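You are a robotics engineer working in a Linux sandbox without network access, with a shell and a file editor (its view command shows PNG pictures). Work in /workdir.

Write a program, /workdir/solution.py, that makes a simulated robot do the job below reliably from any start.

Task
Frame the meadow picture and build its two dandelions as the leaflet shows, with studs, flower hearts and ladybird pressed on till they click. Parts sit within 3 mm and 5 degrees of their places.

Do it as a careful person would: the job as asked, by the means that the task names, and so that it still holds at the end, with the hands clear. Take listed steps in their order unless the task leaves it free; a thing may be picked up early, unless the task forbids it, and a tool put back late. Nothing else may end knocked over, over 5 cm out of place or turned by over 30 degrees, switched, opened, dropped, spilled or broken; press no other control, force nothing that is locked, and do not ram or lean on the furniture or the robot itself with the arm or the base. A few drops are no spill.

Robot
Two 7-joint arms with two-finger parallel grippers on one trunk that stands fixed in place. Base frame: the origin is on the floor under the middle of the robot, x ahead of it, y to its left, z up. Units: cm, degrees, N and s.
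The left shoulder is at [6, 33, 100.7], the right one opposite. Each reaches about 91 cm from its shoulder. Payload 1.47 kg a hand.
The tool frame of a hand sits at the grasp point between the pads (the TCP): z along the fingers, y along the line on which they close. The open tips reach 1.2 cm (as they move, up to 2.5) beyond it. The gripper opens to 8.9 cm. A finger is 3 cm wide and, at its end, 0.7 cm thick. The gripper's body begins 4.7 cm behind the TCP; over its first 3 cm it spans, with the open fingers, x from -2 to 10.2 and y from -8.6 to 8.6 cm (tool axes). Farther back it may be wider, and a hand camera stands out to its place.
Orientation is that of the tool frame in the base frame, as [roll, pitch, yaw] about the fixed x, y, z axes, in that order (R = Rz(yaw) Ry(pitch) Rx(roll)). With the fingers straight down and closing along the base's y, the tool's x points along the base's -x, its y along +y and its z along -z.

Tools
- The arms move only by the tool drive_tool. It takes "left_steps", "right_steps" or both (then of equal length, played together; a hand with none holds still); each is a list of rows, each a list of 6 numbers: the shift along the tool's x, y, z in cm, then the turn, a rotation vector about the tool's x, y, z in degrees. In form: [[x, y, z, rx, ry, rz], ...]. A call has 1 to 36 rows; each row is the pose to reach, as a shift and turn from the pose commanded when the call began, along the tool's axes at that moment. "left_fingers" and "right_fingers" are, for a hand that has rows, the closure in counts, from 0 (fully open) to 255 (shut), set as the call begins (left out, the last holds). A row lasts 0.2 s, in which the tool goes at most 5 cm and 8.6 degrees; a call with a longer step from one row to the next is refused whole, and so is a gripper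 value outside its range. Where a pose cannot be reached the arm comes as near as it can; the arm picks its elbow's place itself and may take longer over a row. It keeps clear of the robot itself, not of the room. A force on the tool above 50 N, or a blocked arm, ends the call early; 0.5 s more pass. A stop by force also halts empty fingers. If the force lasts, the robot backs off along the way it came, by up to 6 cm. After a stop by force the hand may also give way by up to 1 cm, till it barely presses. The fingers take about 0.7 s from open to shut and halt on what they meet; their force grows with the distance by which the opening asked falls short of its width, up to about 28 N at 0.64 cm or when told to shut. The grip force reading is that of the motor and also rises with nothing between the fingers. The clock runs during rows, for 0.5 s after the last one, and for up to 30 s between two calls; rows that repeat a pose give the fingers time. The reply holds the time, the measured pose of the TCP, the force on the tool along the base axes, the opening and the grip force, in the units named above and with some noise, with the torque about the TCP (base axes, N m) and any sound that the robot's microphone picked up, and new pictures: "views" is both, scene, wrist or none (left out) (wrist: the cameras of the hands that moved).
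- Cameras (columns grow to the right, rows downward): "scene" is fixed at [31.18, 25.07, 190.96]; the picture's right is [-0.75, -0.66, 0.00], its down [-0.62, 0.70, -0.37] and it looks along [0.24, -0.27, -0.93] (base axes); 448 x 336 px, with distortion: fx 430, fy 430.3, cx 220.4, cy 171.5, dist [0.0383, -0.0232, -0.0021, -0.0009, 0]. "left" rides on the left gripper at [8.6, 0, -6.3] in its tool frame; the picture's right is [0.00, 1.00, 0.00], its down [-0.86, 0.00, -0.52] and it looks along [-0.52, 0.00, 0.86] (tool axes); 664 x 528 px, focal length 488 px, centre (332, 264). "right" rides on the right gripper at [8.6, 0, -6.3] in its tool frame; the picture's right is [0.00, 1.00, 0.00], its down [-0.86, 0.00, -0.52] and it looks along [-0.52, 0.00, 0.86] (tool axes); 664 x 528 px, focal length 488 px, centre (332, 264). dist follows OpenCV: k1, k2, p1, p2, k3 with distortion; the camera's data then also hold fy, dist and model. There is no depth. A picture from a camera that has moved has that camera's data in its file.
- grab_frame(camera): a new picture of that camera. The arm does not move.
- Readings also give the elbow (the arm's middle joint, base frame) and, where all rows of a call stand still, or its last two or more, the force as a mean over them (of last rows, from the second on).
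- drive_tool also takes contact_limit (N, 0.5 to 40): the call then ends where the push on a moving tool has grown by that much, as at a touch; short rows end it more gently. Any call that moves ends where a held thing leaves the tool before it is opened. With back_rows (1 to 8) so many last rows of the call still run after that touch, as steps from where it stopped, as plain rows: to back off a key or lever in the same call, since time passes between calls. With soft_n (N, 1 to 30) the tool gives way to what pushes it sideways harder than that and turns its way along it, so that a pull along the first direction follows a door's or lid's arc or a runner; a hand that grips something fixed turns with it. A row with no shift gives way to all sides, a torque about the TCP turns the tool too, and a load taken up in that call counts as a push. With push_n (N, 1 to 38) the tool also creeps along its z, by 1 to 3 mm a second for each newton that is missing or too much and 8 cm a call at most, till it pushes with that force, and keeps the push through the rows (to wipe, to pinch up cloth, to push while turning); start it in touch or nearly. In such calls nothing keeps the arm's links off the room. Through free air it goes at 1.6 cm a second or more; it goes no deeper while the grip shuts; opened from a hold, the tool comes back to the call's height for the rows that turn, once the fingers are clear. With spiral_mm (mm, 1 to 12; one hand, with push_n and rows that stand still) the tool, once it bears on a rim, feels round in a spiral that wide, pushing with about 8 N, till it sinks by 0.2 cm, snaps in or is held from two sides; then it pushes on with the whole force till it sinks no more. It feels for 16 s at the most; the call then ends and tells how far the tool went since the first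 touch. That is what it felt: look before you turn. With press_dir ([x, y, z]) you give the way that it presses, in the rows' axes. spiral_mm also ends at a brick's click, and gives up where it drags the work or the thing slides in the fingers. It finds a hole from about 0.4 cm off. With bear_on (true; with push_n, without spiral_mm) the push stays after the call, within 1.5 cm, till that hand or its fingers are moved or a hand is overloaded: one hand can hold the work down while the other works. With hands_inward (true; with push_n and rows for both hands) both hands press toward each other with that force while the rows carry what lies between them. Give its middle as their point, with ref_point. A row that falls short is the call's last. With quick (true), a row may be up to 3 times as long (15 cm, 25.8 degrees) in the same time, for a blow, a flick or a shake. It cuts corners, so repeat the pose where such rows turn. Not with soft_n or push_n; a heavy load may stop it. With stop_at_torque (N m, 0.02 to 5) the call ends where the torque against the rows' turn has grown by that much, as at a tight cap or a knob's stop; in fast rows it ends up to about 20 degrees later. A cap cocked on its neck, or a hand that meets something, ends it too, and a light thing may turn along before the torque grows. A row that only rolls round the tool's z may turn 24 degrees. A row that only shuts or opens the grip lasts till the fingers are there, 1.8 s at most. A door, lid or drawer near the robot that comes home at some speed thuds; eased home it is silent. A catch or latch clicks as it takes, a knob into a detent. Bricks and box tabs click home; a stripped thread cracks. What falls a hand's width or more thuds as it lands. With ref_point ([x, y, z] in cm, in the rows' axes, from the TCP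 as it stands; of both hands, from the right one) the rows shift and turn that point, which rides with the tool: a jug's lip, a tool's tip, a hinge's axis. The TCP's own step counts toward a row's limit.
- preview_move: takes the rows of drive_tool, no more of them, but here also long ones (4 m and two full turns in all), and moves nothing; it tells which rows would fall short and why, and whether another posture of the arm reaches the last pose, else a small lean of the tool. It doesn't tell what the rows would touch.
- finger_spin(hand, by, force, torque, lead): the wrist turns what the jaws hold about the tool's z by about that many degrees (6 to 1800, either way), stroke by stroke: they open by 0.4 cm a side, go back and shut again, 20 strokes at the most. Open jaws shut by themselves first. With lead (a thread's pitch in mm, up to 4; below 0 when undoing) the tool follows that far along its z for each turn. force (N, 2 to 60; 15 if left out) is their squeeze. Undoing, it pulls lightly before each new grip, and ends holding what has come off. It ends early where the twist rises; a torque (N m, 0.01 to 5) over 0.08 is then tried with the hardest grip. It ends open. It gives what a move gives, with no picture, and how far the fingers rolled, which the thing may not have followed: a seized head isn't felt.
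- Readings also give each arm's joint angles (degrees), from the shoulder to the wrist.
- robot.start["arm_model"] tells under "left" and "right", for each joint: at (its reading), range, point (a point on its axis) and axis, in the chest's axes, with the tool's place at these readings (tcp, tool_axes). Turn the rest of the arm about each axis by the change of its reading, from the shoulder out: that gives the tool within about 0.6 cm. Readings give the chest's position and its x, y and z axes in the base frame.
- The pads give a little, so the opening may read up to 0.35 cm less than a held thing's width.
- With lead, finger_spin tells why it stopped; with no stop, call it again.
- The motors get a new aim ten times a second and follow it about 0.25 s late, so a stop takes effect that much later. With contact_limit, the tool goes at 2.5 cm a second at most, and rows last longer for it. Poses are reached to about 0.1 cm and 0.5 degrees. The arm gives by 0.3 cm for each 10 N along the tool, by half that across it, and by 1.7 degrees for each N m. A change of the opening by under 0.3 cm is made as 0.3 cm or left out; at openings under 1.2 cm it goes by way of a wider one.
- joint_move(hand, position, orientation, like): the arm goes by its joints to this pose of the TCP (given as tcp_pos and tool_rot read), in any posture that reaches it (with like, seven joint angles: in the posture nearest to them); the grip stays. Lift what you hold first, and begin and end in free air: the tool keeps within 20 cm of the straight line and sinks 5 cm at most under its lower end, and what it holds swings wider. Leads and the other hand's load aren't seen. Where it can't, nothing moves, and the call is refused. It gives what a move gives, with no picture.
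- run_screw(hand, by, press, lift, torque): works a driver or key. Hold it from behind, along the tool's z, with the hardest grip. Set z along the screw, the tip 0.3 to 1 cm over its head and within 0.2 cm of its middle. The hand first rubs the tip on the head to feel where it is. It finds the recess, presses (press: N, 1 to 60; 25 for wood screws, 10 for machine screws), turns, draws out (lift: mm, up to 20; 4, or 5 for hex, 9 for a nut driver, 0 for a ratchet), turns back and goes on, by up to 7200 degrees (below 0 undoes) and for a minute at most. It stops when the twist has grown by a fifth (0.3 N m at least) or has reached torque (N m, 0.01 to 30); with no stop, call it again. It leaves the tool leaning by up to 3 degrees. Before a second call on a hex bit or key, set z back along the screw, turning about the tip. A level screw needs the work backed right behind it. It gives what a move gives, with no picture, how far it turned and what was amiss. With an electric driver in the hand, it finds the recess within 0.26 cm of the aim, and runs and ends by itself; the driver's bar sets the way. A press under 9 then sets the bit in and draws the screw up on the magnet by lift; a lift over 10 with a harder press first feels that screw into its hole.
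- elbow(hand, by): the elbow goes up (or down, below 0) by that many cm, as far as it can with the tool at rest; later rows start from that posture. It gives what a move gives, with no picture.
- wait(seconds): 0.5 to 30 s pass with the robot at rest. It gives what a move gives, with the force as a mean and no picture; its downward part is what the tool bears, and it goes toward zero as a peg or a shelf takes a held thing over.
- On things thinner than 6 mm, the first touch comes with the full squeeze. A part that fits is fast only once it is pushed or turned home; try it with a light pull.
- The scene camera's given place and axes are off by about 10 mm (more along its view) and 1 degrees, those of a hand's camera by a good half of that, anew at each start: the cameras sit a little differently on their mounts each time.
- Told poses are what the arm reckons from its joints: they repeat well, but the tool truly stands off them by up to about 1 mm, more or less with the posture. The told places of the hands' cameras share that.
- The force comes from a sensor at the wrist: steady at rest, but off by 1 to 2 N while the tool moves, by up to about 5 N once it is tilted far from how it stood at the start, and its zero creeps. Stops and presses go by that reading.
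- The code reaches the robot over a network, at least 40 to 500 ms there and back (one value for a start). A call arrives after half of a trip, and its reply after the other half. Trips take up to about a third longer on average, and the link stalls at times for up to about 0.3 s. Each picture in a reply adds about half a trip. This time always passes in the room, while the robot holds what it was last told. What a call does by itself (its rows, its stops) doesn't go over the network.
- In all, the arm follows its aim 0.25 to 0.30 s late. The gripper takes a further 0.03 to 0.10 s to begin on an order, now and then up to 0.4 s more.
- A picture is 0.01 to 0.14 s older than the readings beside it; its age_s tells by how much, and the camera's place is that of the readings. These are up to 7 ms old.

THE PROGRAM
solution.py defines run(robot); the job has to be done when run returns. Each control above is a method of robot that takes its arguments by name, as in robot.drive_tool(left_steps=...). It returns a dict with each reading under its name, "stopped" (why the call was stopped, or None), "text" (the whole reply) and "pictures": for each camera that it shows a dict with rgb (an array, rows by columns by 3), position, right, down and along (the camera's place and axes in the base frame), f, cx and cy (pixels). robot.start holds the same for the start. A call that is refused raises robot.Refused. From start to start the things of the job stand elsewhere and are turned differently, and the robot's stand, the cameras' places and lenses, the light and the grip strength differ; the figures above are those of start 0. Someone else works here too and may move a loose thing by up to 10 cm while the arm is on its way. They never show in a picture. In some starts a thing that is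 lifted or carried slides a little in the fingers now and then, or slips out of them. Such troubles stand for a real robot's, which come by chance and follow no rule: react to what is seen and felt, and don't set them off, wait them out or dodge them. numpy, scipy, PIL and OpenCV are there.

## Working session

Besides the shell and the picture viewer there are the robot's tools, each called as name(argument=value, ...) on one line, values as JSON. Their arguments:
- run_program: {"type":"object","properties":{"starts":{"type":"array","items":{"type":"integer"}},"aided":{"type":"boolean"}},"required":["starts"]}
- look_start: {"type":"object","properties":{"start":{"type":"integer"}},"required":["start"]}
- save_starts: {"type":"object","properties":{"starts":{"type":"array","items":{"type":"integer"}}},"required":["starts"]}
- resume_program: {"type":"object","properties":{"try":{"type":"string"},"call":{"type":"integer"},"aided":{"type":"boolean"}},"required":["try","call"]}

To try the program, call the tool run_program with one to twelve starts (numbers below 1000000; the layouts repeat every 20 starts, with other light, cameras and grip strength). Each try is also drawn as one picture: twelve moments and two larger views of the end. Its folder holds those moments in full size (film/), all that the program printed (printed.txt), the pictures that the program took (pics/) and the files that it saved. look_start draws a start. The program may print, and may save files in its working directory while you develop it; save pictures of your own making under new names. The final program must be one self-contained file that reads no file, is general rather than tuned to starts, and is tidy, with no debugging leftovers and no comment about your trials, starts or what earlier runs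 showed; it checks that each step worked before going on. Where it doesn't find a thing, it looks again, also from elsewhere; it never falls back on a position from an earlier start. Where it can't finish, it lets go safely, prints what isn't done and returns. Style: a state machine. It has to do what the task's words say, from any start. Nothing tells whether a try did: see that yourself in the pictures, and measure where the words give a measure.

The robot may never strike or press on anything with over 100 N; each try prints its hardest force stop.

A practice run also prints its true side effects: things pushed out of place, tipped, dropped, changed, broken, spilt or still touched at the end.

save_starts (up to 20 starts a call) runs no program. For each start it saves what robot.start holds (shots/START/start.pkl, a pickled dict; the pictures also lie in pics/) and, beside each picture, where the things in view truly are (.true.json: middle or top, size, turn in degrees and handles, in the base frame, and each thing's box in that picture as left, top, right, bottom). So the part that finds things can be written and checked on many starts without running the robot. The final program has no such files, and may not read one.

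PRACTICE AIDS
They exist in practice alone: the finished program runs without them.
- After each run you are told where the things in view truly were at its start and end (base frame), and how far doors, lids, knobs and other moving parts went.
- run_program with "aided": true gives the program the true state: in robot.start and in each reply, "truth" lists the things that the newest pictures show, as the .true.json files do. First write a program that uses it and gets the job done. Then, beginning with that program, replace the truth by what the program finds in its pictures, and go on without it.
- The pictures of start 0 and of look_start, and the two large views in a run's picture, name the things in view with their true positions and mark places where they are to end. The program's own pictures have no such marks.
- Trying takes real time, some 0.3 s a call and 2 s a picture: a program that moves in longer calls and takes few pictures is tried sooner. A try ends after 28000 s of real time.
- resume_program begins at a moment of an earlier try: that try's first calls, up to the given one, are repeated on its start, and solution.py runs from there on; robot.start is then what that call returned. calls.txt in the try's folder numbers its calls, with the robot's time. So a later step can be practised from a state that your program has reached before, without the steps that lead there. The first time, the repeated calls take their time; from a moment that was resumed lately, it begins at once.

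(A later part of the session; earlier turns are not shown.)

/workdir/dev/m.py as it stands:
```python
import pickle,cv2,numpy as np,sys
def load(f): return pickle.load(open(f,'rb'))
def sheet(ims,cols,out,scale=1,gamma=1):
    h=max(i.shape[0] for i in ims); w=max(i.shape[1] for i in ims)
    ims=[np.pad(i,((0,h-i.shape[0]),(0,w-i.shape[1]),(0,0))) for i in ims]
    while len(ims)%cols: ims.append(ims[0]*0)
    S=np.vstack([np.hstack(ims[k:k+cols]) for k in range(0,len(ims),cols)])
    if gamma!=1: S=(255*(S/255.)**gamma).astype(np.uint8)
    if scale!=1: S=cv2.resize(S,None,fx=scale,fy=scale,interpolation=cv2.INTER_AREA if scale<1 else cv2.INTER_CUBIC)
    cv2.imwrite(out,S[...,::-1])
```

run_program(starts=[2,5,7,11,13,18], aided=true)

```text
start 2: the program ran to its end; ended at 426 s after 156 calls; force stops 0; side effects: none; picture: runs/037_start2/film.png
truly, at the start (base frame, cm): long frame rail middle [55.6, -4.8, 74.9], turned 90.0 degrees; short frame rail middle [76.2, -22.0, 74.9], turned 7.0 degrees; long frame rail middle [61.5, -2.9, 74.9], turned 92.0 degrees; short frame rail middle [77.2, -27.8, 74.9], turned 0.0 degrees; calyx middle [84.1, 15.5, 74.4], turned -89.0 degrees; wide petal ring middle [60.9, 26.4, 74.4], turned 77.0 degrees; small petal ring middle [61.4, 17.8, 74.4], turned 43.0 degrees; calyx middle [70.5, 32.9, 74.4], turned 150.0 degrees; wide petal ring middle [80.4, 28.4, 74.4], turned 163.0 degrees; small petal ring middle [74.7, 18.5, 74.4], turned 108.0 degrees; corner stud middle [63.1, -31.5, 74.7], turned 44.0 degrees; corner stud middle [76.6, -35.9, 74.7], turned 65.0 degrees; corner stud middle [64.0, -43.1, 74.7], turned 13.0 degrees; corner stud middle [60.3, -20.5, 74.7], turned 154.0 degrees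; flower heart middle [54.3, 13.9, 74.7], turned -139.0 degrees; flower heart middle [69.7, 15.6, 74.7], turned -7.0 degrees
truly, at the end (base frame, cm): long frame rail middle [68.0, -3.5, 76.1], turned -90.0 degrees; short frame rail middle [76.2, -22.0, 74.9], turned 7.0 degrees; long frame rail middle [64.7, -3.6, 74.9], turned 91.0 degrees; short frame rail middle [77.2, -27.8, 74.9], turned 0.0 degrees; calyx middle [84.1, 15.5, 74.4], turned -89.0 degrees; wide petal ring middle [60.9, 26.4, 74.4], turned 77.0 degrees; small petal ring middle [61.4, 17.8, 74.4], turned 43.0 degrees; calyx middle [70.5, 32.9, 74.4], turned 150.0 degrees; wide petal ring middle [80.4, 28.4, 74.4], turned 163.0 degrees; small petal ring middle [74.7, 18.5, 74.4], turned 108.0 degrees; corner stud middle [63.1, -31.5, 74.7], turned 44.0 degrees; corner stud middle [76.6, -35.9, 74.7], turned 65.0 degrees; corner stud middle [64.0, -43.1, 74.7], turned 13.0 degrees; corner stud middle [60.3, -20.5, 74.7], turned 154.0 degrees; flower heart middle [54.3, 13.9, 74.7], turned -139.0 degrees; flower heart middle [69.7, 15.6, 74.7], turned -7.0 degrees
ALIGN: test drop of long rail [call 90 pic 25]
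    LOST [63.36, -3.26, 80.77] long rail [call 92 pic 25]
    FOUND [64.37, -3.54, 74.86] 0.0 False [('long frame rail', [64.4, -3.6, 74.9], 0)] long rail [call 108 pic 30]
PICK: the fingers hold 1.60 cm, not a long rail [call 135 pic 36]
No way was found to take the long rail. [call 141 pic 37]
No way was found to take the long rail. [call 146 pic 38]
No way was found to take the long rail. [call 149 pic 39]
No way was found to take the long rail. [call 152 pic 40]
Not done: long rail (far side), short rail (right side), short rail (left side), stud (near right corner), stud (far right corner), stud (near left corner), stud (far left corner), calyx (left flower), calyx (right flower), yellow wide ring (left flower), white wide ring (right flower), orange small ring (left flower), grey small ring (right flower), yellow heart (left flower), brown heart (right flower), ladybird (meadow) [call 156 pic 40]
VERDICT FAIL unfinished [call 156 pic 40]
END calls 156 pics 40 t 426.2 real 409 MB 476 [call 156 pic 40]

start 5: the program ran to its end; ended at 2872 s after 1309 calls; force stops 0; side effects: none; picture: runs/037_start5/film.png
truly, at the start (base frame, cm): long frame rail middle [47.0, 6.9, 74.9], turned -90.0 degrees; short frame rail middle [67.2, -17.0, 74.9], turned 0.0 degrees; long frame rail middle [53.0, -5.5, 74.9], turned -92.0 degrees; short frame rail middle [63.7, -30.9, 74.9], turned -92.0 degrees; calyx middle [53.4, 20.7, 74.4], turned -103.0 degrees; wide petal ring middle [70.9, 28.7, 74.4], turned 83.0 degrees; small petal ring middle [45.7, 29.1, 74.4], turned 41.0 degrees; calyx middle [83.9, 30.9, 74.4], turned -90.0 degrees; wide petal ring middle [67.8, 20.1, 74.4], turned -103.0 degrees; small petal ring middle [58.2, 34.4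, 74.4], turned -83.0 degrees; corner stud middle [54.0, -35.8, 74.7], turned 173.0 degrees; corner stud middle [43.1, -36.6, 74.7], turned 17.0 degrees; corner stud middle [55.2, -23.2, 74.7], turned -180.0 degrees; corner stud middle [47.8, -15.4, 74.7], turned -39.0 degrees; flower heart middle [63.8, 32.8, 74.7], turned 75.0 degrees; flower heart middle [59.5, 26.9, 74.7], turned -138.0 degrees
truly, at the end (base frame, cm): long frame rail middle [58.0, 1.4, 76.1], turned -90.0 degrees; short frame rail middle [66.5, -10.4, 76.1], turned 0.0 degrees; long frame rail middle [75.2, 1.3, 76.1], turned 90.0 degrees; short frame rail middle [66.6, 13.1, 76.1], turned 180.0 degrees; calyx middle [68.7, 6.5, 76.1], turned -133.0 degrees; wide petal ring middle [68.8, 6.5, 77.0], turned 53.0 degrees; small petal ring middle [68.7, 6.5, 77.9], turned 17.0 degrees; calyx middle [69.5, -1.7, 76.1], turned -105.0 degrees; wide petal ring middle [69.5, -1.7, 77.0], turned -133.0 degrees; small petal ring middle [69.5, -1.7, 77.9], turned -128.0 degrees; corner stud middle [75.3, 13.0, 77.7], turned -143.0 degrees; corner stud middle [57.9, 13.1, 77.7], turned 66.0 degrees; corner stud middle [75.2, -10.4, 77.7], turned -164.0 degrees; corner stud middle [57.8, -10.3, 77.7], turned -25.0 degrees; flower heart middle [68.8, 6.5, 79.2], turned 45.0 degrees; flower heart middle [69.6, -1.7, 79.2], turned 132.0 degrees
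 True [('short frame rail', [58.0, -17.0, 74.9], 180)] short rail [call 795 pic 205]
HAND_OVER | call 801 pic 205 t 1905  [call 801 pic 205]
    # 802 drive_tool stopped in row 4 (right hand): the held thing left the tool; the commanded pose is now the measured one [] [call 802 pic 205]
HAND_OVER: stopped in row 4 (right hand): the held thing left the tool; the commanded pose is now the measured one [call 802 pic 205]
    LOST [58.01, -16.92, 82.71] short rail [call 804 pic 205]
    FOUND [58.17, -16.92, 74.9] 179.56 True [('short frame rail', [58.1, -16.9, 74.9], 180)] short rail [call 820 pic 210]
HAND_OVER | call 826 pic 210 t 1970  [call 826 pic 210]
    # 827 drive_tool stopped in row 4 (right hand): the held thing left the tool; the commanded pose is now the measured one [] [call 827 pic 210]
HAND_OVER: stopped in row 4 (right hand): the held thing left the tool; the commanded pose is now the measured one [call 827 pic 210]
    LOST [58.19, -16.97, 82.5] short rail [call 829 pic 210]
    FOUND [58.06, -16.87, 74.92] 179.77 True [('short frame rail', [58.0, -16.9, 74.9], 180)] short rail [call 845 pic 215]
HAND_OVER | call 856 pic 215 t 2044  [call 856 pic 215]
    # 863 joint_move None [('the right forearm leant on something, up to 36 N', '')] [call 863 pic 216]
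    # 864 drive_tool None [('the right forearm leant on something, up to 33 N', '')] [call 864 pic 216]
    # 911 drive_tool stopped in row 4 (right hand): the held thing left the tool; the commanded pose is now the measured one [] [call 911 pic 226]
ALIGN: stopped in row 4 (right hand): the held thing left the tool; the commanded pose is now the measured one [call 911 pic 226]
    LOST [55.23, -23.21, 80.83] stud [call 913 pic 226]
    FOUND [54.69, -20.91, 74.73] 0.0 False [('corner stud', [54.6, -20.9, 74.7], 0)] stud [call 925 pic 231]
PICK: the yellow heart does not lie between the fingers as it should [call 1148 pic 278]
ALIGN: test drop of ladybird [call 1211 pic 290]
    LOST [69.97, -26.11, 80.87] ladybird [call 1213 pic 290]
    FOUND [73.39, -25.48, 75.12] 90.38 True [] ladybird [call 1225 pic 295]
    LOST [72.01, -31.0, 74.03] ladybird [call 1240 pic 295]
    FOUND [72.01, -31.11, 74.88] 0.0 False [] ladybird [call 1255 pic 300]
The picture is finished. [call 1293 pic 309]
VERDICT FAIL [('ladybird (meadow)', 'short frame rail', [3.58, -4.77, -0.45])] ladybird 90.2 board moved [0.0, 0.0] 0.0 [call 1309 pic 314]
END calls 1309 pics 314 t 2871.8 real 2016 MB 598 [call 1309 pic 314]

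start 7: the program ran to its end; ended at 1198 s after 614 calls; force stops 0; side effects: none; picture: runs/037_start7/film.png
truly, at the start (base frame, cm): long frame rail middle [41.5, 3.6, 74.9], turned 89.0 degrees; short frame rail middle [55.4, -25.3, 74.9], turned 162.0 degrees; long frame rail middle [47.4, -3.3, 74.9], turned -84.0 degrees; short frame rail middle [38.0, -23.9, 74.9], turned 86.0 degrees; calyx middle [66.0, 17.4, 74.4], turned -140.0 degrees; wide petal ring middle [61.6, 28.2, 74.4], turned -141.0 degrees; small petal ring middle [39.8, 21.6, 74.4], turned 122.0 degrees; calyx middle [50.2, 29.6, 74.4], turned -73.0 degrees; wide petal ring middle [54.7, 17.9, 74.4], turned -127.0 degrees; small petal ring middle [76.4, 25.4, 74.4], turned -174.0 degrees; corner stud middle [49.7, -38.3, 74.7], turned -105.0 degrees; corner stud middle [42.7, -25.5, 74.7], turned 23.0 degrees; corner stud middle [40.1, -38.6, 74.7], turned -27.0 degrees; corner stud middle [54.2, -35.3, 74.7], turned -96.0 degrees; flower heart middle [43.2, 27.6, 74.7], turned -138.0 degrees; flower heart middle [47.6, 21.4, 74.7], turned -147.0 degrees
truly, at the end (base frame, cm): long frame rail middle [70.3, -3.6, 76.1], turned -90.0 degrees; short frame rail middle [61.6, -15.3, 76.1], turned 180.0 degrees; long frame rail middle [53.0, -3.5, 76.1], turned -90.0 degrees; short frame rail middle [61.6, 8.1, 76.1], turned 180.0 degrees; calyx middle [63.8, 1.6, 76.1], turned -142.0 degrees; wide petal ring middle [63.8, 1.6, 77.0], turned -158.0 degrees; small petal ring middle [63.8, 1.6, 77.9], turned 97.0 degrees; calyx middle [64.6, -6.6, 76.1], turned -104.0 degrees; wide petal ring middle [64.6, -6.6, 77.0], turned -141.0 degrees; small petal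 ring middle [64.6, -6.6, 77.9], turned 155.0 degrees; corner stud middle [52.9, 8.1, 77.7], turned -61.0 degrees; corner stud middle [52.9, -15.3, 77.7], turned 39.0 degrees; corner stud middle [70.3, 8.1, 77.7], turned 17.0 degrees; corner stud middle [70.3, -15.3, 77.7], turned -82.0 degrees; flower heart middle [63.8, 1.6, 79.2], turned -168.0 degrees; flower heart middle [64.6, -6.6, 79.2], turned -177.0 degrees
ALIGN: test drop of long rail [call 80 pic 23]
    LOST [49.44, -3.32, 80.77] long rail [call 82 pic 23]
    FOUND [48.18, -4.09, 75.3] 90.25 True [('long frame rail', [48.1, -4.2, 75.3], 90)] long rail [call 100 pic 28]
HAND_OVER | call 106 pic 28 t 259  [call 106 pic 28]
    spiral [0.35, -0.04] [0.04, -0.03, -0.09] short rail [call 163 pic 42]
    spiral [0.32, -0.07] [-0.04, -0.12, -0.12] short rail [call 186 pic 48]
ALIGN: test drop of calyx [call 314 pic 73]
    LOST [59.41, 6.47, 80.83] calyx [call 316 pic 73]
    FOUND [59.81, 5.69, 77.48] 1.37 True [('calyx', [59.7, 5.6, 77.4], 0)] calyx [call 329 pic 78]
    LOST [64.08, 14.98, 73.99] calyx [call 340 pic 78]
    FOUND [64.05, 14.98, 74.44] 0.0 False [('calyx', [64.0, 14.9, 74.4], 0)] calyx [call 353 pic 83]
ALIGN: test drop of yellow wide ring [call 400 pic 93]
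    LOST [61.71, 28.25, 80.84] yellow wide ring [call 402 pic 93]
    FOUND [61.77, 28.64, 74.44] 0.0 False [('wide petal ring', [61.8, 28.5, 74.4], 0)] yellow wide ring [call 415 pic 98]
ALIGN: test drop of orange small ring [call 462 pic 108]
    LOST [45.22, 14.53, 80.82] orange small ring [call 464 pic 108]
    FOUND [45.94, 14.47, 74.44] 0.0 False [('small petal ring', [45.9, 14.4, 74.4], 0)] orange small ring [call 476 pic 113]
The picture is finished. [call 598 pic 139]
VERDICT FAIL [('ladybird (meadow)', 'short frame rail', [3.6, -4.7, -0.45])] ladybird -90.0 board moved [0.0, 0.0] 0.0 [call 614 pic 144]
END calls 614 pics 144 t 1197.5 real 849 MB 469 [call 614 pic 144]

start 11: the program ran to its end; ended at 1267 s after 630 calls; force stops 0; side effects: none; picture: runs/037_start11/film.png
truly, at the start (base frame, cm): long frame rail middle [45.5, -8.4, 74.9], turned -82.0 degrees; short frame rail middle [66.1, -47.7, 74.9], turned 72.0 degrees; long frame rail middle [53.4, -11.0, 74.9], turned -90.0 degrees; short frame rail middle [65.1, -32.8, 74.9], turned 4.0 degrees; calyx middle [53.3, 16.5, 74.4], turned 98.0 degrees; wide petal ring middle [83.4, 16.8, 74.4], turned 98.0 degrees; small petal ring middle [61.9, 11.1, 74.4], turned -173.0 degrees; calyx middle [71.3, 22.7, 74.4], turned 69.0 degrees; wide petal ring middle [46.8, 28.7, 74.4], turned 174.0 degrees; small petal ring middle [75.1, 11.5, 74.4], turned -95.0 degrees; corner stud middle [70.6, -25.3, 74.7], turned 144.0 degrees; corner stud middle [54.7, -52.3, 74.7], turned -100.0 degrees; corner stud middle [56.2, -42.7, 74.7], turned -30.0 degrees; corner stud middle [47.6, -29.3, 74.7], turned -161.0 degrees; flower heart middle [63.6, 26.9, 74.7], turned 29.0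 degrees; flower heart middle [64.1, 16.5, 74.7], turned -85.0 degrees
truly, at the end (base frame, cm): long frame rail middle [75.2, -8.7, 76.1], turned 90.0 degrees; short frame rail middle [66.5, 3.0, 76.1], turned 180.0 degrees; long frame rail middle [57.9, -8.7, 76.1], turned -90.0 degrees; short frame rail middle [66.5, -20.3, 76.1], turned 0.0 degrees; calyx middle [68.7, -3.5, 76.1], turned 83.0 degrees; wide petal ring middle [68.7, -3.5, 77.0], turned 83.0 degrees; small petal ring middle [68.6, -3.5, 77.9], turned 172.0 degrees; calyx middle [69.5, -11.7, 76.1], turned 69.0 degrees; wide petal ring middle [69.4, -11.7, 77.0], turned 127.0 degrees; small petal ring middle [69.5, -11.7, 77.9], turned -111.0 degrees; corner stud middle [75.2, -20.4, 77.7], turned 143.0 degrees; corner stud middle [75.2, 3.0, 77.7], turned -42.0 degrees; corner stud middle [57.8, 3.1, 77.7], turned 14.0 degrees; corner stud middle [57.8, -20.3, 77.7], turned -146.0 degrees; flower heart middle [68.7, -3.5, 79.2], turned -1.0 degrees; flower heart middle [69.5, -11.7, 79.2], turned -116.0 degrees
ALIGN: test drop of long rail [call 116 pic 30]
    LOST [50.7, -9.14, 80.91] long rail [call 118 pic 30]
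    FOUND [48.54, -8.14, 77.03] 13.27 True [('long frame rail', [48.5, -8.1, 77.0], 13)] long rail [call 136 pic 35]
ALIGN: test drop of short rail [call 200 pic 47]
    LOST [59.33, -12.27, 80.87] short rail [call 202 pic 47]
    FOUND [58.43, -13.64, 77.29] 5.68 True [('short frame rail', [58.4, -13.6, 77.3], 6)] short rail [call 216 pic 52]
ALIGN: test drop of white wide ring [call 415 pic 92]
    LOST [46.83, 28.6, 80.83] white wide ring [call 417 pic 92]
    FOUND [47.14, 28.68, 74.49] 0.0 False [('wide petal ring', [47.2, 28.7, 74.4], 0)] white wide ring [call 430 pic 97]
    # 438 drive_tool stopped in row 4 (left hand): the held thing left the tool; the commanded pose is now the measured one [] [call 438 pic 99]
ALIGN: stopped in row 4 (left hand): the held thing left the tool; the commanded pose is now the measured one [call 438 pic 99]
    LOST [47.07, 28.64, 80.82] white wide ring [call 440 pic 99]
    FOUND [47.05, 28.71, 74.49] 0.0 False [('wide petal ring', [47.1, 28.7, 74.4], 0)] white wide ring [call 453 pic 104]
ALIGN: test drop of orange small ring [call 483 pic 110]
    LOST [60.81, 7.35, 80.86] orange small ring [call 485 pic 110]
    FOUND [61.09, 7.76, 74.49] 0.0 False [('small petal ring', [61.1, 7.8, 74.4], 0)] orange small ring [call 497 pic 115]
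The picture is finished. [call 614 pic 141]
VERDICT FAIL [('ladybird (meadow)', 'short frame rail', [3.6, -4.65, -0.45])] ladybird 90.0 board moved [0.0, 0.0] 0.0 [call 630 pic 146]
END calls 630 pics 146 t 1266.6 real 865 MB 470 [call 630 pic 146]

start 13: the program ran to its end; ended at 1196 s after 620 calls; force stops 0; side effects: none; picture: runs/037_start13/film.png
truly, at the start (base frame, cm): long frame rail middle [45.0, 10.2, 74.9], turned -100.0 degrees; short frame rail middle [69.8, -28.6, 74.9], turned 76.0 degrees; long frame rail middle [52.9, -2.0, 74.9], turned -92.0 degrees; short frame rail middle [53.8, -35.0, 74.9], turned 0.0 degrees; calyx middle [64.2, 21.1, 74.4], turned 151.0 degrees; wide petal ring middle [89.8, 33.0, 74.4], turned 128.0 degrees; small petal ring middle [54.4, 26.8, 74.4], turned -113.0 degrees; calyx middle [48.1, 35.8, 74.4], turned -77.0 degrees; wide petal ring middle [62.0, 30.4, 74.4], turned 11.0 degrees; small petal ring middle [44.5, 27.2, 74.4], turned 134.0 degrees; corner stud middle [69.0, -14.7, 74.7], turned 105.0 degrees; corner stud middle [43.8, -15.3, 74.7], turned -8.0 degrees; corner stud middle [46.4, -10.3, 74.7], turned -34.0 degrees; corner stud middle [55.7, -24.9, 74.7], turned 2.0 degrees; flower heart middle [72.2, 31.8, 74.7], turned 78.0 degrees; flower heart middle [66.7, 41.9, 74.7], turned 174.0 degrees
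truly, at the end (base frame, cm): long frame rail middle [75.3, 1.5, 76.1], turned 90.0 degrees; short frame rail middle [66.7, -10.3, 76.1], turned -180.0 degrees; long frame rail middle [58.0, 1.4, 76.1], turned -90.0 degrees; short frame rail middle [66.5, 13.1, 76.1], turned -180.0 degrees; calyx middle [68.7, 6.5, 76.1], turned 121.0 degrees; wide petal ring middle [68.7, 6.6, 77.0], turned 100.0 degrees; small petal ring middle [68.7, 6.6, 77.9], turned -140.0 degrees; calyx middle [69.6, -1.6, 76.1], turned -91.0 degrees; wide petal ring middle [69.5, -1.6, 77.0], turned -13.0 degrees; small petal ring middle [69.6, -1.6, 77.9], turned 105.0 degrees; corner stud middle [75.3, -10.3, 77.7], turned 104.0 degrees; corner stud middle [57.8, 13.0, 77.7], turned 8.0 degrees; corner stud middle [57.9, -10.4, 77.7], turned -54.0 degrees; corner stud middle [75.2, 13.1, 77.7], turned 31.0 degrees; flower heart middle [68.7, 6.6, 79.2], turned 47.0 degrees; flower heart middle [69.6, -1.6, 79.2], turned 61.0 degrees
ALIGN: test drop of long rail [call 108 pic 30]
    LOST [51.75, 5.21, 80.85] long rail [call 110 pic 30]
    FOUND [46.28, 4.74, 77.13] 10.12 True [('long frame rail', [46.5, 4.8, 76.8], 15)] long rail [call 128 pic 35]
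PICK: the fingers hold 0.85 cm, not a stud [call 195 pic 49]
PICK: the stud is not where it was [call 200 pic 50]
ALIGN: test drop of brown heart [call 472 pic 107]
    LOST [66.8, 41.93, 80.89] brown heart [call 474 pic 107]
    FOUND [65.74, 40.59, 74.86] 179.75 True [('flower heart', [65.7, 40.6, 74.7], 180)] brown heart [call 486 pic 112]
    LOST [66.02, 41.01, 74.03] brown heart [call 501 pic 112]
    FOUND [65.85, 41.03, 75.0] 90.26 True [('flower heart', [65.8, 41.0, 75.0], 90)] brown heart [call 516 pic 117]
    LOST [65.98, 41.02, 74.03] brown heart [call 531 pic 117]
    FOUND [65.99, 40.96, 74.77] 0.0 False [('flower heart', [66.0, 41.0, 74.7], 0)] brown heart [call 546 pic 122]
The picture is finished. [call 614 pic 137]
VERDICT OK [] ladybird -1.2 board moved [-0.2, -0.2] 0.2 [call 620 pic 139]
END calls 620 pics 139 t 1196.1 real 852 MB 502 [call 620 pic 139]

start 18: the program ran to its end; ended at 1275 s after 658 calls; force stops 0; side effects: none; picture: runs/037_start18/film.png
truly, at the start (base frame, cm): long frame rail middle [41.4, -9.7, 74.9], turned 96.0 degrees; short frame rail middle [56.5, -21.5, 74.9], turned -178.0 degrees; long frame rail middle [47.1, -3.2, 74.9], turned -91.0 degrees; short frame rail middle [65.8, -28.1, 74.9], turned 179.0 degrees; calyx middle [57.2, 17.5, 74.4], turned -39.0 degrees; wide petal ring middle [67.2, 19.3, 74.4], turned 162.0 degrees; small petal ring middle [76.7, 26.7, 74.4], turned -46.0 degrees; calyx middle [68.3, 29.9, 74.4], turned 153.0 degrees; wide petal ring middle [46.3, 16.2, 74.4], turned 144.0 degrees; small petal ring middle [46.2, 26.0, 74.4], turned 8.0 degrees; corner stud middle [74.5, -35.5, 74.7], turned -114.0 degrees; corner stud middle [56.6, -36.6, 74.7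], turned 84.0 degrees; corner stud middle [39.8, 8.7, 74.7], turned -121.0 degrees; corner stud middle [50.5, -31.1, 74.7], turned -134.0 degrees; flower heart middle [49.0, 35.0, 74.7], turned -72.0 degrees; flower heart middle [58.1, 25.7, 74.7], turned 11.0 degrees
truly, at the end (base frame, cm): long frame rail middle [70.5, -3.6, 76.1], turned -90.0 degrees; short frame rail middle [61.7, -15.2, 76.1], turned 0.0 degrees; long frame rail middle [53.1, -3.5, 76.1], turned -90.0 degrees; short frame rail middle [61.7, 8.1, 76.1], turned 180.0 degrees; calyx middle [63.9, 1.6, 76.1], turned -120.0 degrees; wide petal ring middle [63.9, 1.5, 77.0], turned 141.0 degrees; small petal ring middle [63.8, 1.6, 77.9], turned -76.0 degrees; calyx middle [64.7, -6.6, 76.1], turned 123.0 degrees; wide petal ring middle [64.6, -6.5, 77.0], turned 129.0 degrees; small petal ring middle [64.6, -6.5, 77.9], turned -21.0 degrees; corner stud middle [70.4, -15.3, 77.7], turned -67.0 degrees; corner stud middle [70.4, 8.1, 77.7], turned 111.0 degrees; corner stud middle [53.0, 8.1, 77.7], turned -135.0 degrees; corner stud middle [53.0, -15.3, 77.7], turned -119.0 degrees; flower heart middle [63.9, 1.6, 79.2], turned -118.0 degrees; flower heart middle [64.7, -6.6, 79.2], turned -19.0 degrees
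ALIGN: test drop of long rail [call 101 pic 28]
    LOST [41.36, -9.61, 80.85] long rail [call 103 pic 28]
    FOUND [38.93, -9.97, 75.25] 89.39 True [('long frame rail', [39.0, -10.0, 75.3], 90)] long rail [call 121 pic 33]
HAND_OVER | call 128 pic 33 t 294  [call 128 pic 33]
SET_ASIDE | call 142 pic 34 t 325  [call 142 pic 34]
ALIGN: test drop of short rail [call 186 pic 42]
    LOST [61.7, -18.05, 80.79] short rail [call 188 pic 42]
    FOUND [62.81, -17.82, 75.28] 89.91 True [('short frame rail', [62.8, -17.9, 75.3], 90)] short rail [call 202 pic 47]
HAND_OVER | call 212 pic 47 t 476  [call 212 pic 47]
    spiral [0.38, 0.09] [-0.01, 0.06, -0.07] short rail [call 234 pic 51]
ALIGN: test drop of short rail [call 250 pic 54]
    LOST [65.86, -28.15, 80.84] short rail [call 252 pic 54]
    FOUND [66.25, -28.51, 74.89] 0.0 False [('short frame rail', [66.3, -28.5, 74.9], 0)] short rail [call 266 pic 59]
ALIGN: test drop of calyx [call 410 pic 88]
    LOST [57.21, 17.35, 80.86] calyx [call 412 pic 88]
    FOUND [57.53, 17.69, 74.51] 0.0 False [('calyx', [57.4, 17.7, 74.4], 0)] calyx [call 426 pic 93]
ALIGN: test drop of yellow wide ring [call 474 pic 103]
    LOST [62.12, 10.78, 80.91] yellow wide ring [call 476 pic 103]
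    FOUND [62.01, 10.85, 74.51] 0.0 False [('wide petal ring', [61.9, 10.9, 74.4], 0)] yellow wide ring [call 489 pic 108]
    spiral [0.15] [0.03, 0.04, 0.13] ladybird [call 631 pic 140]
The picture is finished. [call 652 pic 144]
VERDICT OK [] ladybird -2.0 board moved [0.0, -0.1] 0.0 [call 658 pic 146]
END calls 658 pics 146 t 1274.6 real 963 MB 468 [call 658 pic 146]
```

```bash
cd /workdir; grep -v "^    \(board\|pegs\|check\|touch\|insert\|fallen\|way\|cal\)" runs/037_start2/log.txt | cut -c1-170 | head -40; echo; grep -v "^    \(grip\|width\|board\|pegs\|check\|touch\|insert\|fallen\|way\|cal\|LOST\)\|^RECOVER\|^FIND_FALLEN" runs/037_start5/log.txt | cut -c1-130 | head -90
```

```text
FIND_BOARD | call 0 pic 0 t 0 
CALIBRATE | call 3 pic 1 t 9 
PICK long rail [61.4 -3. ] right wind 68 lean 0 cost 1.6 spot None | call 73 pic 23 t 193 real 173
    width 2.6
    grip 0.85 [-0.04, 0.0, 0.13] [-0.06, 0.21, 0.12]
ALIGN: test drop of long rail
RECOVER | call 90 pic 25 t 227 
FIND_FALLEN | call 92 pic 25 t 230 
    LOST [63.36, -3.26, 80.77]
    FOUND [64.37, -3.54, 74.86] 0.0 False
PICK long rail [55.5 -4.8] right wind 236 lean 0 cost 2.3 spot None | call 108 pic 30 t 268 real 271
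    width 2.6
    grip 0.82 [-0.06, 0.04, 0.27] [0.15, 1.0, 0.04]
    grip 0.91 [0.03, 0.01, 0.03] [0.16, 0.84, 0.25]
    grip 0.87 [-0.01, -0.01, -0.01] [-0.05, 0.69, -0.0]
PICK long rail [64.4 -3.6] right wind 239 lean 21 cost 7.8 spot [ 54. -35.] | call 127 pic 35 t 329 real 303
    width 1.6
PICK: the fingers hold 1.60 cm, not a long rail
RECOVER | call 135 pic 36 t 349 
PICK long rail [64.4 -3.6] right wind 59 lean 21 cost 7.8 spot [ 54. -35.] | call 137 pic 36 t 352 real 317
No way was found to take the long rail.
FIND_MOVED | call 141 pic 37 t 364 
No way was found to take the long rail.
FIND_MOVED | call 146 pic 38 t 381 
No way was found to take the long rail.
FIND_MOVED | call 149 pic 39 t 396 
No way was found to take the long rail.
GIVE_UP | call 152 pic 40 t 411 
Not done: long rail (far side), short rail (right side), short rail (left side), stud (near right corner), stud (far right corner), stud (near left corner), stud (far lef
VERDICT FAIL unfinished
END calls 156 pics 40 t 426.2 real 409 MB 476

FIND_BOARD | call 0 pic 0 t 0 
CALIBRATE | call 4 pic 1 t 9 
SEARCH | call 66 pic 21 t 165 ['short rail']
SEARCH | call 99 pic 30 t 231 ['short rail']
SEARCH | call 154 pic 47 t 343 ['short rail']
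PICK long rail [53.1 -5.5] right wind 65 lean 0 cost 2.0 spot None | call 195 pic 59 t 437 real 406
ALIGN: test drop of long rail
PICK long rail [47.1  7. ] right wind 222 lean 0 cost 2.0 spot None | call 210 pic 61 t 464 real 417
SLIDE | call 228 pic 66 t 496 [-7.5, 0.0, 0.0]
    slid [0.07, 0.11, 0.0] -0.06
PICK long rail [ 63.8 -28.3] right wind 259 lean 0 cost 4.4 spot None | call 238 pic 68 t 513 real 444
    # 249 joint_move stopped (right hand): the held thing left the tool; the commanded pose is now the measured one []
ALIGN: stopped (right hand): the held thing left the tool; the commanded pose is now the measured one
    FOUND [62.31, 3.43, 76.94] 89.49 True
PICK long rail [63.   3.9] left wind 329 lean 1 cost 0.8 spot None | call 315 pic 91 t 723 real 636
PICK: the fingers hold 0.89 cm, not a long rail
    FOUND [62.11, 3.26, 76.88] 89.71 True
PICK long rail [62.8  3.8] right wind 99 lean 0 cost 0.9 spot None | call 416 pic 120 t 1013 real 871
HAND_OVER | call 422 pic 120 t 1035 
ALIGN: the long rail does not sit in the fingers as it should
ALIGN: the long rail does not sit in the fingers as it should
ALIGN: the long rail does not sit in the fingers as it should
ALIGN: the long rail does not sit in the fingers as it should
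SET_ASIDE | call 449 pic 125 t 1083 
RELAY | call 449 pic 125 t 1083 
PICK long rail [74.  7.] left wind 286 lean 0 cost 2.1 spot None | call 455 pic 126 t 1097 real 914
PICK: the long rail is not where it was
FIND_MOVED | call 460 pic 127 t 1104 
    FOUND [47.71, -4.78, 75.7] 173.22 True
PICK long rail [47.8 -4.8] right wind 65 lean 16 cost 2.2 spot None | call 535 pic 150 t 1300 real 1075
PICK: the fingers hold 1.63 cm, not a long rail
    FOUND [47.3, -5.02, 74.93] 0.0 False
PICK long rail [47.3 -5. ] left wind 136 lean 14 cost 4.8 spot None | call 587 pic 163 t 1452 real 1192
PICK long rail [47.2 -5.1] left wind 136 lean 7 cost 5.6 spot None | call 596 pic 164 t 1484 real 1203
PICK short rail [ 67.3 -16.9] right wind 166 lean 0 cost 1.7 spot None | call 614 pic 169 t 1521 real 1224
ALIGN: the board is not where it was
REFIND_BOARD | call 631 pic 172 t 1548 
    # 641 drive_tool None [('the right tool went since the first touch', [-0.01, 0.03, -0.06])]
    spiral [0.22, -0.01] [0.01, -0.0, -0.07]
PICK short rail [74.1  4.1] left wind 289 lean 14 cost 4.3 spot None | call 646 pic 177 t 1588 real 1265
PICK: the short rail is not where it was
FIND_MOVED | call 658 pic 178 t 1609 
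PICK short rail [74.1  4.4] left wind 290 lean 14 cost 4.6 spot None | call 662 pic 179 t 1616 real 1279
PICK: the short rail is not where it was
FIND_MOVED | call 669 pic 180 t 1629 
PICK short rail [74.2  4.1] left wind 289 lean 14 cost 5.5 spot None | call 675 pic 182 t 1640 real 1293
PICK: the short rail is not where it was
FIND_MOVED | call 682 pic 183 t 1653 
PICK short rail [74.2  4.3] left wind 290 lean 14 cost 6.0 spot None | call 686 pic 184 t 1658 real 1303
PICK: the short rail is not where it was
FIND_MOVED | call 693 pic 185 t 1673 
PICK short rail [74.1  4.4] left wind 290 lean 14 cost 6.7 spot None | call 697 pic 186 t 1678 real 1312
PICK: the short rail is not where it was
FIND_MOVED | call 704 pic 187 t 1691 
PICK short rail [74.1  4.1] left wind 290 lean 14 cost 7.4 spot None | call 710 pic 189 t 1702 real 1325
PICK: the short rail is not where it was
FIND_MOVED | call 717 pic 190 t 1714 
PICK short rail [74.2  4.3] left wind 290 lean 14 cost 8.1 spot None | call 721 pic 191 t 1720 real 1334
PICK: the short rail is not where it was
FIND_MOVED | call 728 pic 192 t 1732 
PICK short rail [74.1  4.4] left wind 290 lean 14 cost 8.8 spot None | call 732 pic 193 t 1737 real 1344
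    # 744 drive_tool None [('left hand out of reach, approached as far as the arm can', 'row 3 (row 3: the arm is stretched; short
ALIGN: test drop of short rail
    FOUND [74.13, 6.0, 74.93] 178.03 True
PICK short rail [74.1  6. ] left wind 93 lean 8 cost 16.2 spot [ 58. -17.] | call 762 pic 200 t 1795 real 1386
RELAY | call 768 pic 200 t 1820 
    FOUND [58.03, -16.96, 74.92] 179.9 True
PICK short rail [ 58. -17.] right wind 164 lean 0 cost 0.2 spot None | call 795 pic 205 t 1879 real 1438
HAND_OVER | call 801 pic 205 t 1905 
    # 802 drive_tool stopped in row 4 (right hand): the held thing left the tool; the commanded pose is now the measured one []
HAND_OVER: stopped in row 4 (right hand): the held thing left the tool; the commanded pose is now the measured one
    FOUND [58.17, -16.92, 74.9] 179.56 True
PICK short rail [ 58.2 -16.9] right wind 342 lean 0 cost 0.4 spot None | call 820 pic 210 t 1942 real 1477
HAND_OVER | call 826 pic 210 t 1970 
    # 827 drive_tool stopped in row 4 (right hand): the held thing left the tool; the commanded pose is now the measured one []
HAND_OVER: stopped in row 4 (right hand): the held thing left the tool; the commanded pose is now the measured one
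    FOUND [58.06, -16.87, 74.92] 179.77 True
PICK short rail [ 58.1 -16.9] left wind 49 lean 0 cost 0.6 spot None | call 845 pic 215 t 2007 real 1520
HAND_OVER | call 856 pic 215 t 2044 
    # 863 joint_move None [('the right forearm leant on something, up to 36 N', '')]
    # 864 drive_tool None [('the right forearm leant on something, up to 33 N', '')]
PICK stud [ 44.5 -15.5] right wind 186 lean 0 cost 1.4 spot None | call 880 pic 219 t 2093 real 1557
    press 20.0 True [0.09, 0.04, 0.04]
PICK stud [ 55.2 -23.2] right wind 184 lean 0 cost 2.5 spot None | call 902 pic 224 t 2130 real 1575
    # 911 drive_tool stopped in row 4 (right hand): the held thing left the tool; the commanded pose is now the measured one []
ALIGN: stopped in row 4 (right hand): the held thing left the tool; the commanded pose is now the measured one
    FOUND [54.69, -20.91, 74.73] 0.0 False
PICK stud [ 54.7 -20.9] right wind 153 lean 0 cost 2.4 spot None | call 925 pic 231 t 2177 real 1612
    press 20.0 True [0.1, 0.04, 0.03]
SLIDE | call 946 pic 236 t 2227 [-6.0, -6.0, 0.0]
```

```bash
cd /workdir && export OMP_NUM_THREADS=1 OPENBLAS_NUM_THREADS=1 && cat dev/ld.py | head -60; cat dev/sh.py; sed -n 855,868p runs/037_start5/calls.txt | cut -c1-330; python3 dev/sh.py 037_start5 1 2 3 4 7 8 9 10 66 67 68 215
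```

```text
import sys; sys.path.insert(0,'/workdir/dev'); import os; os.chdir("/workdir")
from lib import *; import pickle,time,glob,json
from m import sheet,load
np.set_printoptions(suppress=True,linewidth=200)
class FH:
    def __init__(s,r): s.mount=r['mount']; s.camera_error=r['err'].copy(); s.doubt=0; s.width=8.9
def mkview(h,d):
    h.width=d['width']; T=d['told']; h.pose=T@inv(h.mount)
    return View(h,dict(rgb=d['rgb'],f=d['f'],cx=332,cy=264,position=at(T),right=T[:3,0],down=T[:3,1],along=T[:3,2]))
def loadrec(path):
    rec=load(path); out={}
    for n in ('right','left'):
        h=FH(rec[n]); h.name=n; out[n]=(h,[mkview(h,d) for d in rec[n]['views']],rec[n]['board'])
    return out
def draw(v,items,scale=1,gamma=0.8,cover=[]):
    im=(255*(v.rgb/255.)**gamma).astype(np.uint8)
    if scale!=1: im=cv2.resize(im,None,fx=scale,fy=scale,interpolation=cv2.INTER_CUBIC)
    for shape,pose in items:
        p,n=v.contour(shape,pose,cover,900)
        for u in (v.project(p)+.5)*scale-.5: cv2.circle(im,tuple(np.rint(u*16).astype(int)),8,(255,0,255),-1,cv2.LINE_AA,4)
    return im

def scatter(rows,out='v/s1.png'):
    im=np.full((900,1800,3),230,np.uint8)
    f=[lambda a,b,l:(int(100+(a+.2)*380),int(150-b*280)),lambda a,b,l:(int(1000+(a+.2)*380),int(350-l*330))]
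    for k in (0,1):
        for a in np.arange(-.25,1.9,.25): p=f[k](a,0,0); cv2.line(im,(p[0],0),(p[0],900),(190,190,190)); cv2.putText(im,'%.2f'%a,(p[0],890),0,.4,(0,0,0))
        for y in np.arange(-2.5,1.1,.25): p=f[k](-.4,y,y); cv2.line(im,(k*900,p[1]),(k*900+900,p[1]),(190,190,190)); cv2.putText(im,'%.2f'%y,(k*900,p[1]),0,.4,(0,0,0))
        for n,a,b,l,c in rows:
            p=f[k](a,b,l); cv2.circle(im,p,7,tuple(int(x) for x in c),-1); cv2.putText(im,n,(p[0]-4,p[1]+4),0,.4,(0,0,0) if sum(c)>250 else (255,255,255))
    cv2.imwrite(out,im[...,::-1])

K={k.name:k for k in KINDS}
def recs(run):
    R=load(sorted(glob.glob(f'runs/{run}/rec.pkl') or glob.glob(f'runs/{run}*/rec.pkl'))[0])['views']
    for r in R:
        if r['rgb'].ndim<3: r['rgb']=cv2.imdecode(r['rgb'],1)
    return R
def setup(r):
    h=FH(r); h.table_colour=r['colour']; h.name=r['hand']; v=mkview(h,r)
    S=Scene(r['board']); S.mounted=LEAFLET[:r['mounted']]; S.loose=[Part(K[n],p) for n,p in r['loose']]
    return v,S
# sh.py RUN i j k ... : sheet of recorded views with the known parts drawn
from ld import *
R=recs(sys.argv[1]); ims=[]
for k in map(int,sys.argv[2:]):
    r=R[k]
    if r['board'] is None: ims.append(r['rgb']); continue
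    v,S=setup(r); im=draw(v,[(S.assembly,S.board)]+[(p.kind.shape,p.pose) for p in S.loose],gamma=.75)
    cv2.putText(im,f"{k} {r['state']} {r['kind']}",(5,20),0,.6,(255,255,0),2); ims.append(im)
while len(ims)%2 and len(ims)>1: ims.append(ims[0]*0)
cv2.imwrite('v/s1.png',(np.vstack([np.hstack(ims[i:i+2]) for i in range(0,len(ims),2)]) if len(ims)>1 else ims[0])[...,::-1])
855 2042.7 s drive_tool
856 2044.1 s drive_tool
857 2045.7 s drive_tool
858 2048.1 s joint_move
859 2049.6 s joint_move
860 2052.3 s joint_move
861 2053.2 s drive_tool
862 2055.2 s drive_tool
863 2057.5 s joint_move
864 2059.1 s drive_tool
865 2061.6 s drive_tool
866 2063.0 s drive_tool
867 2064.5 s drive_tool
868 2066.3 s drive_tool
```

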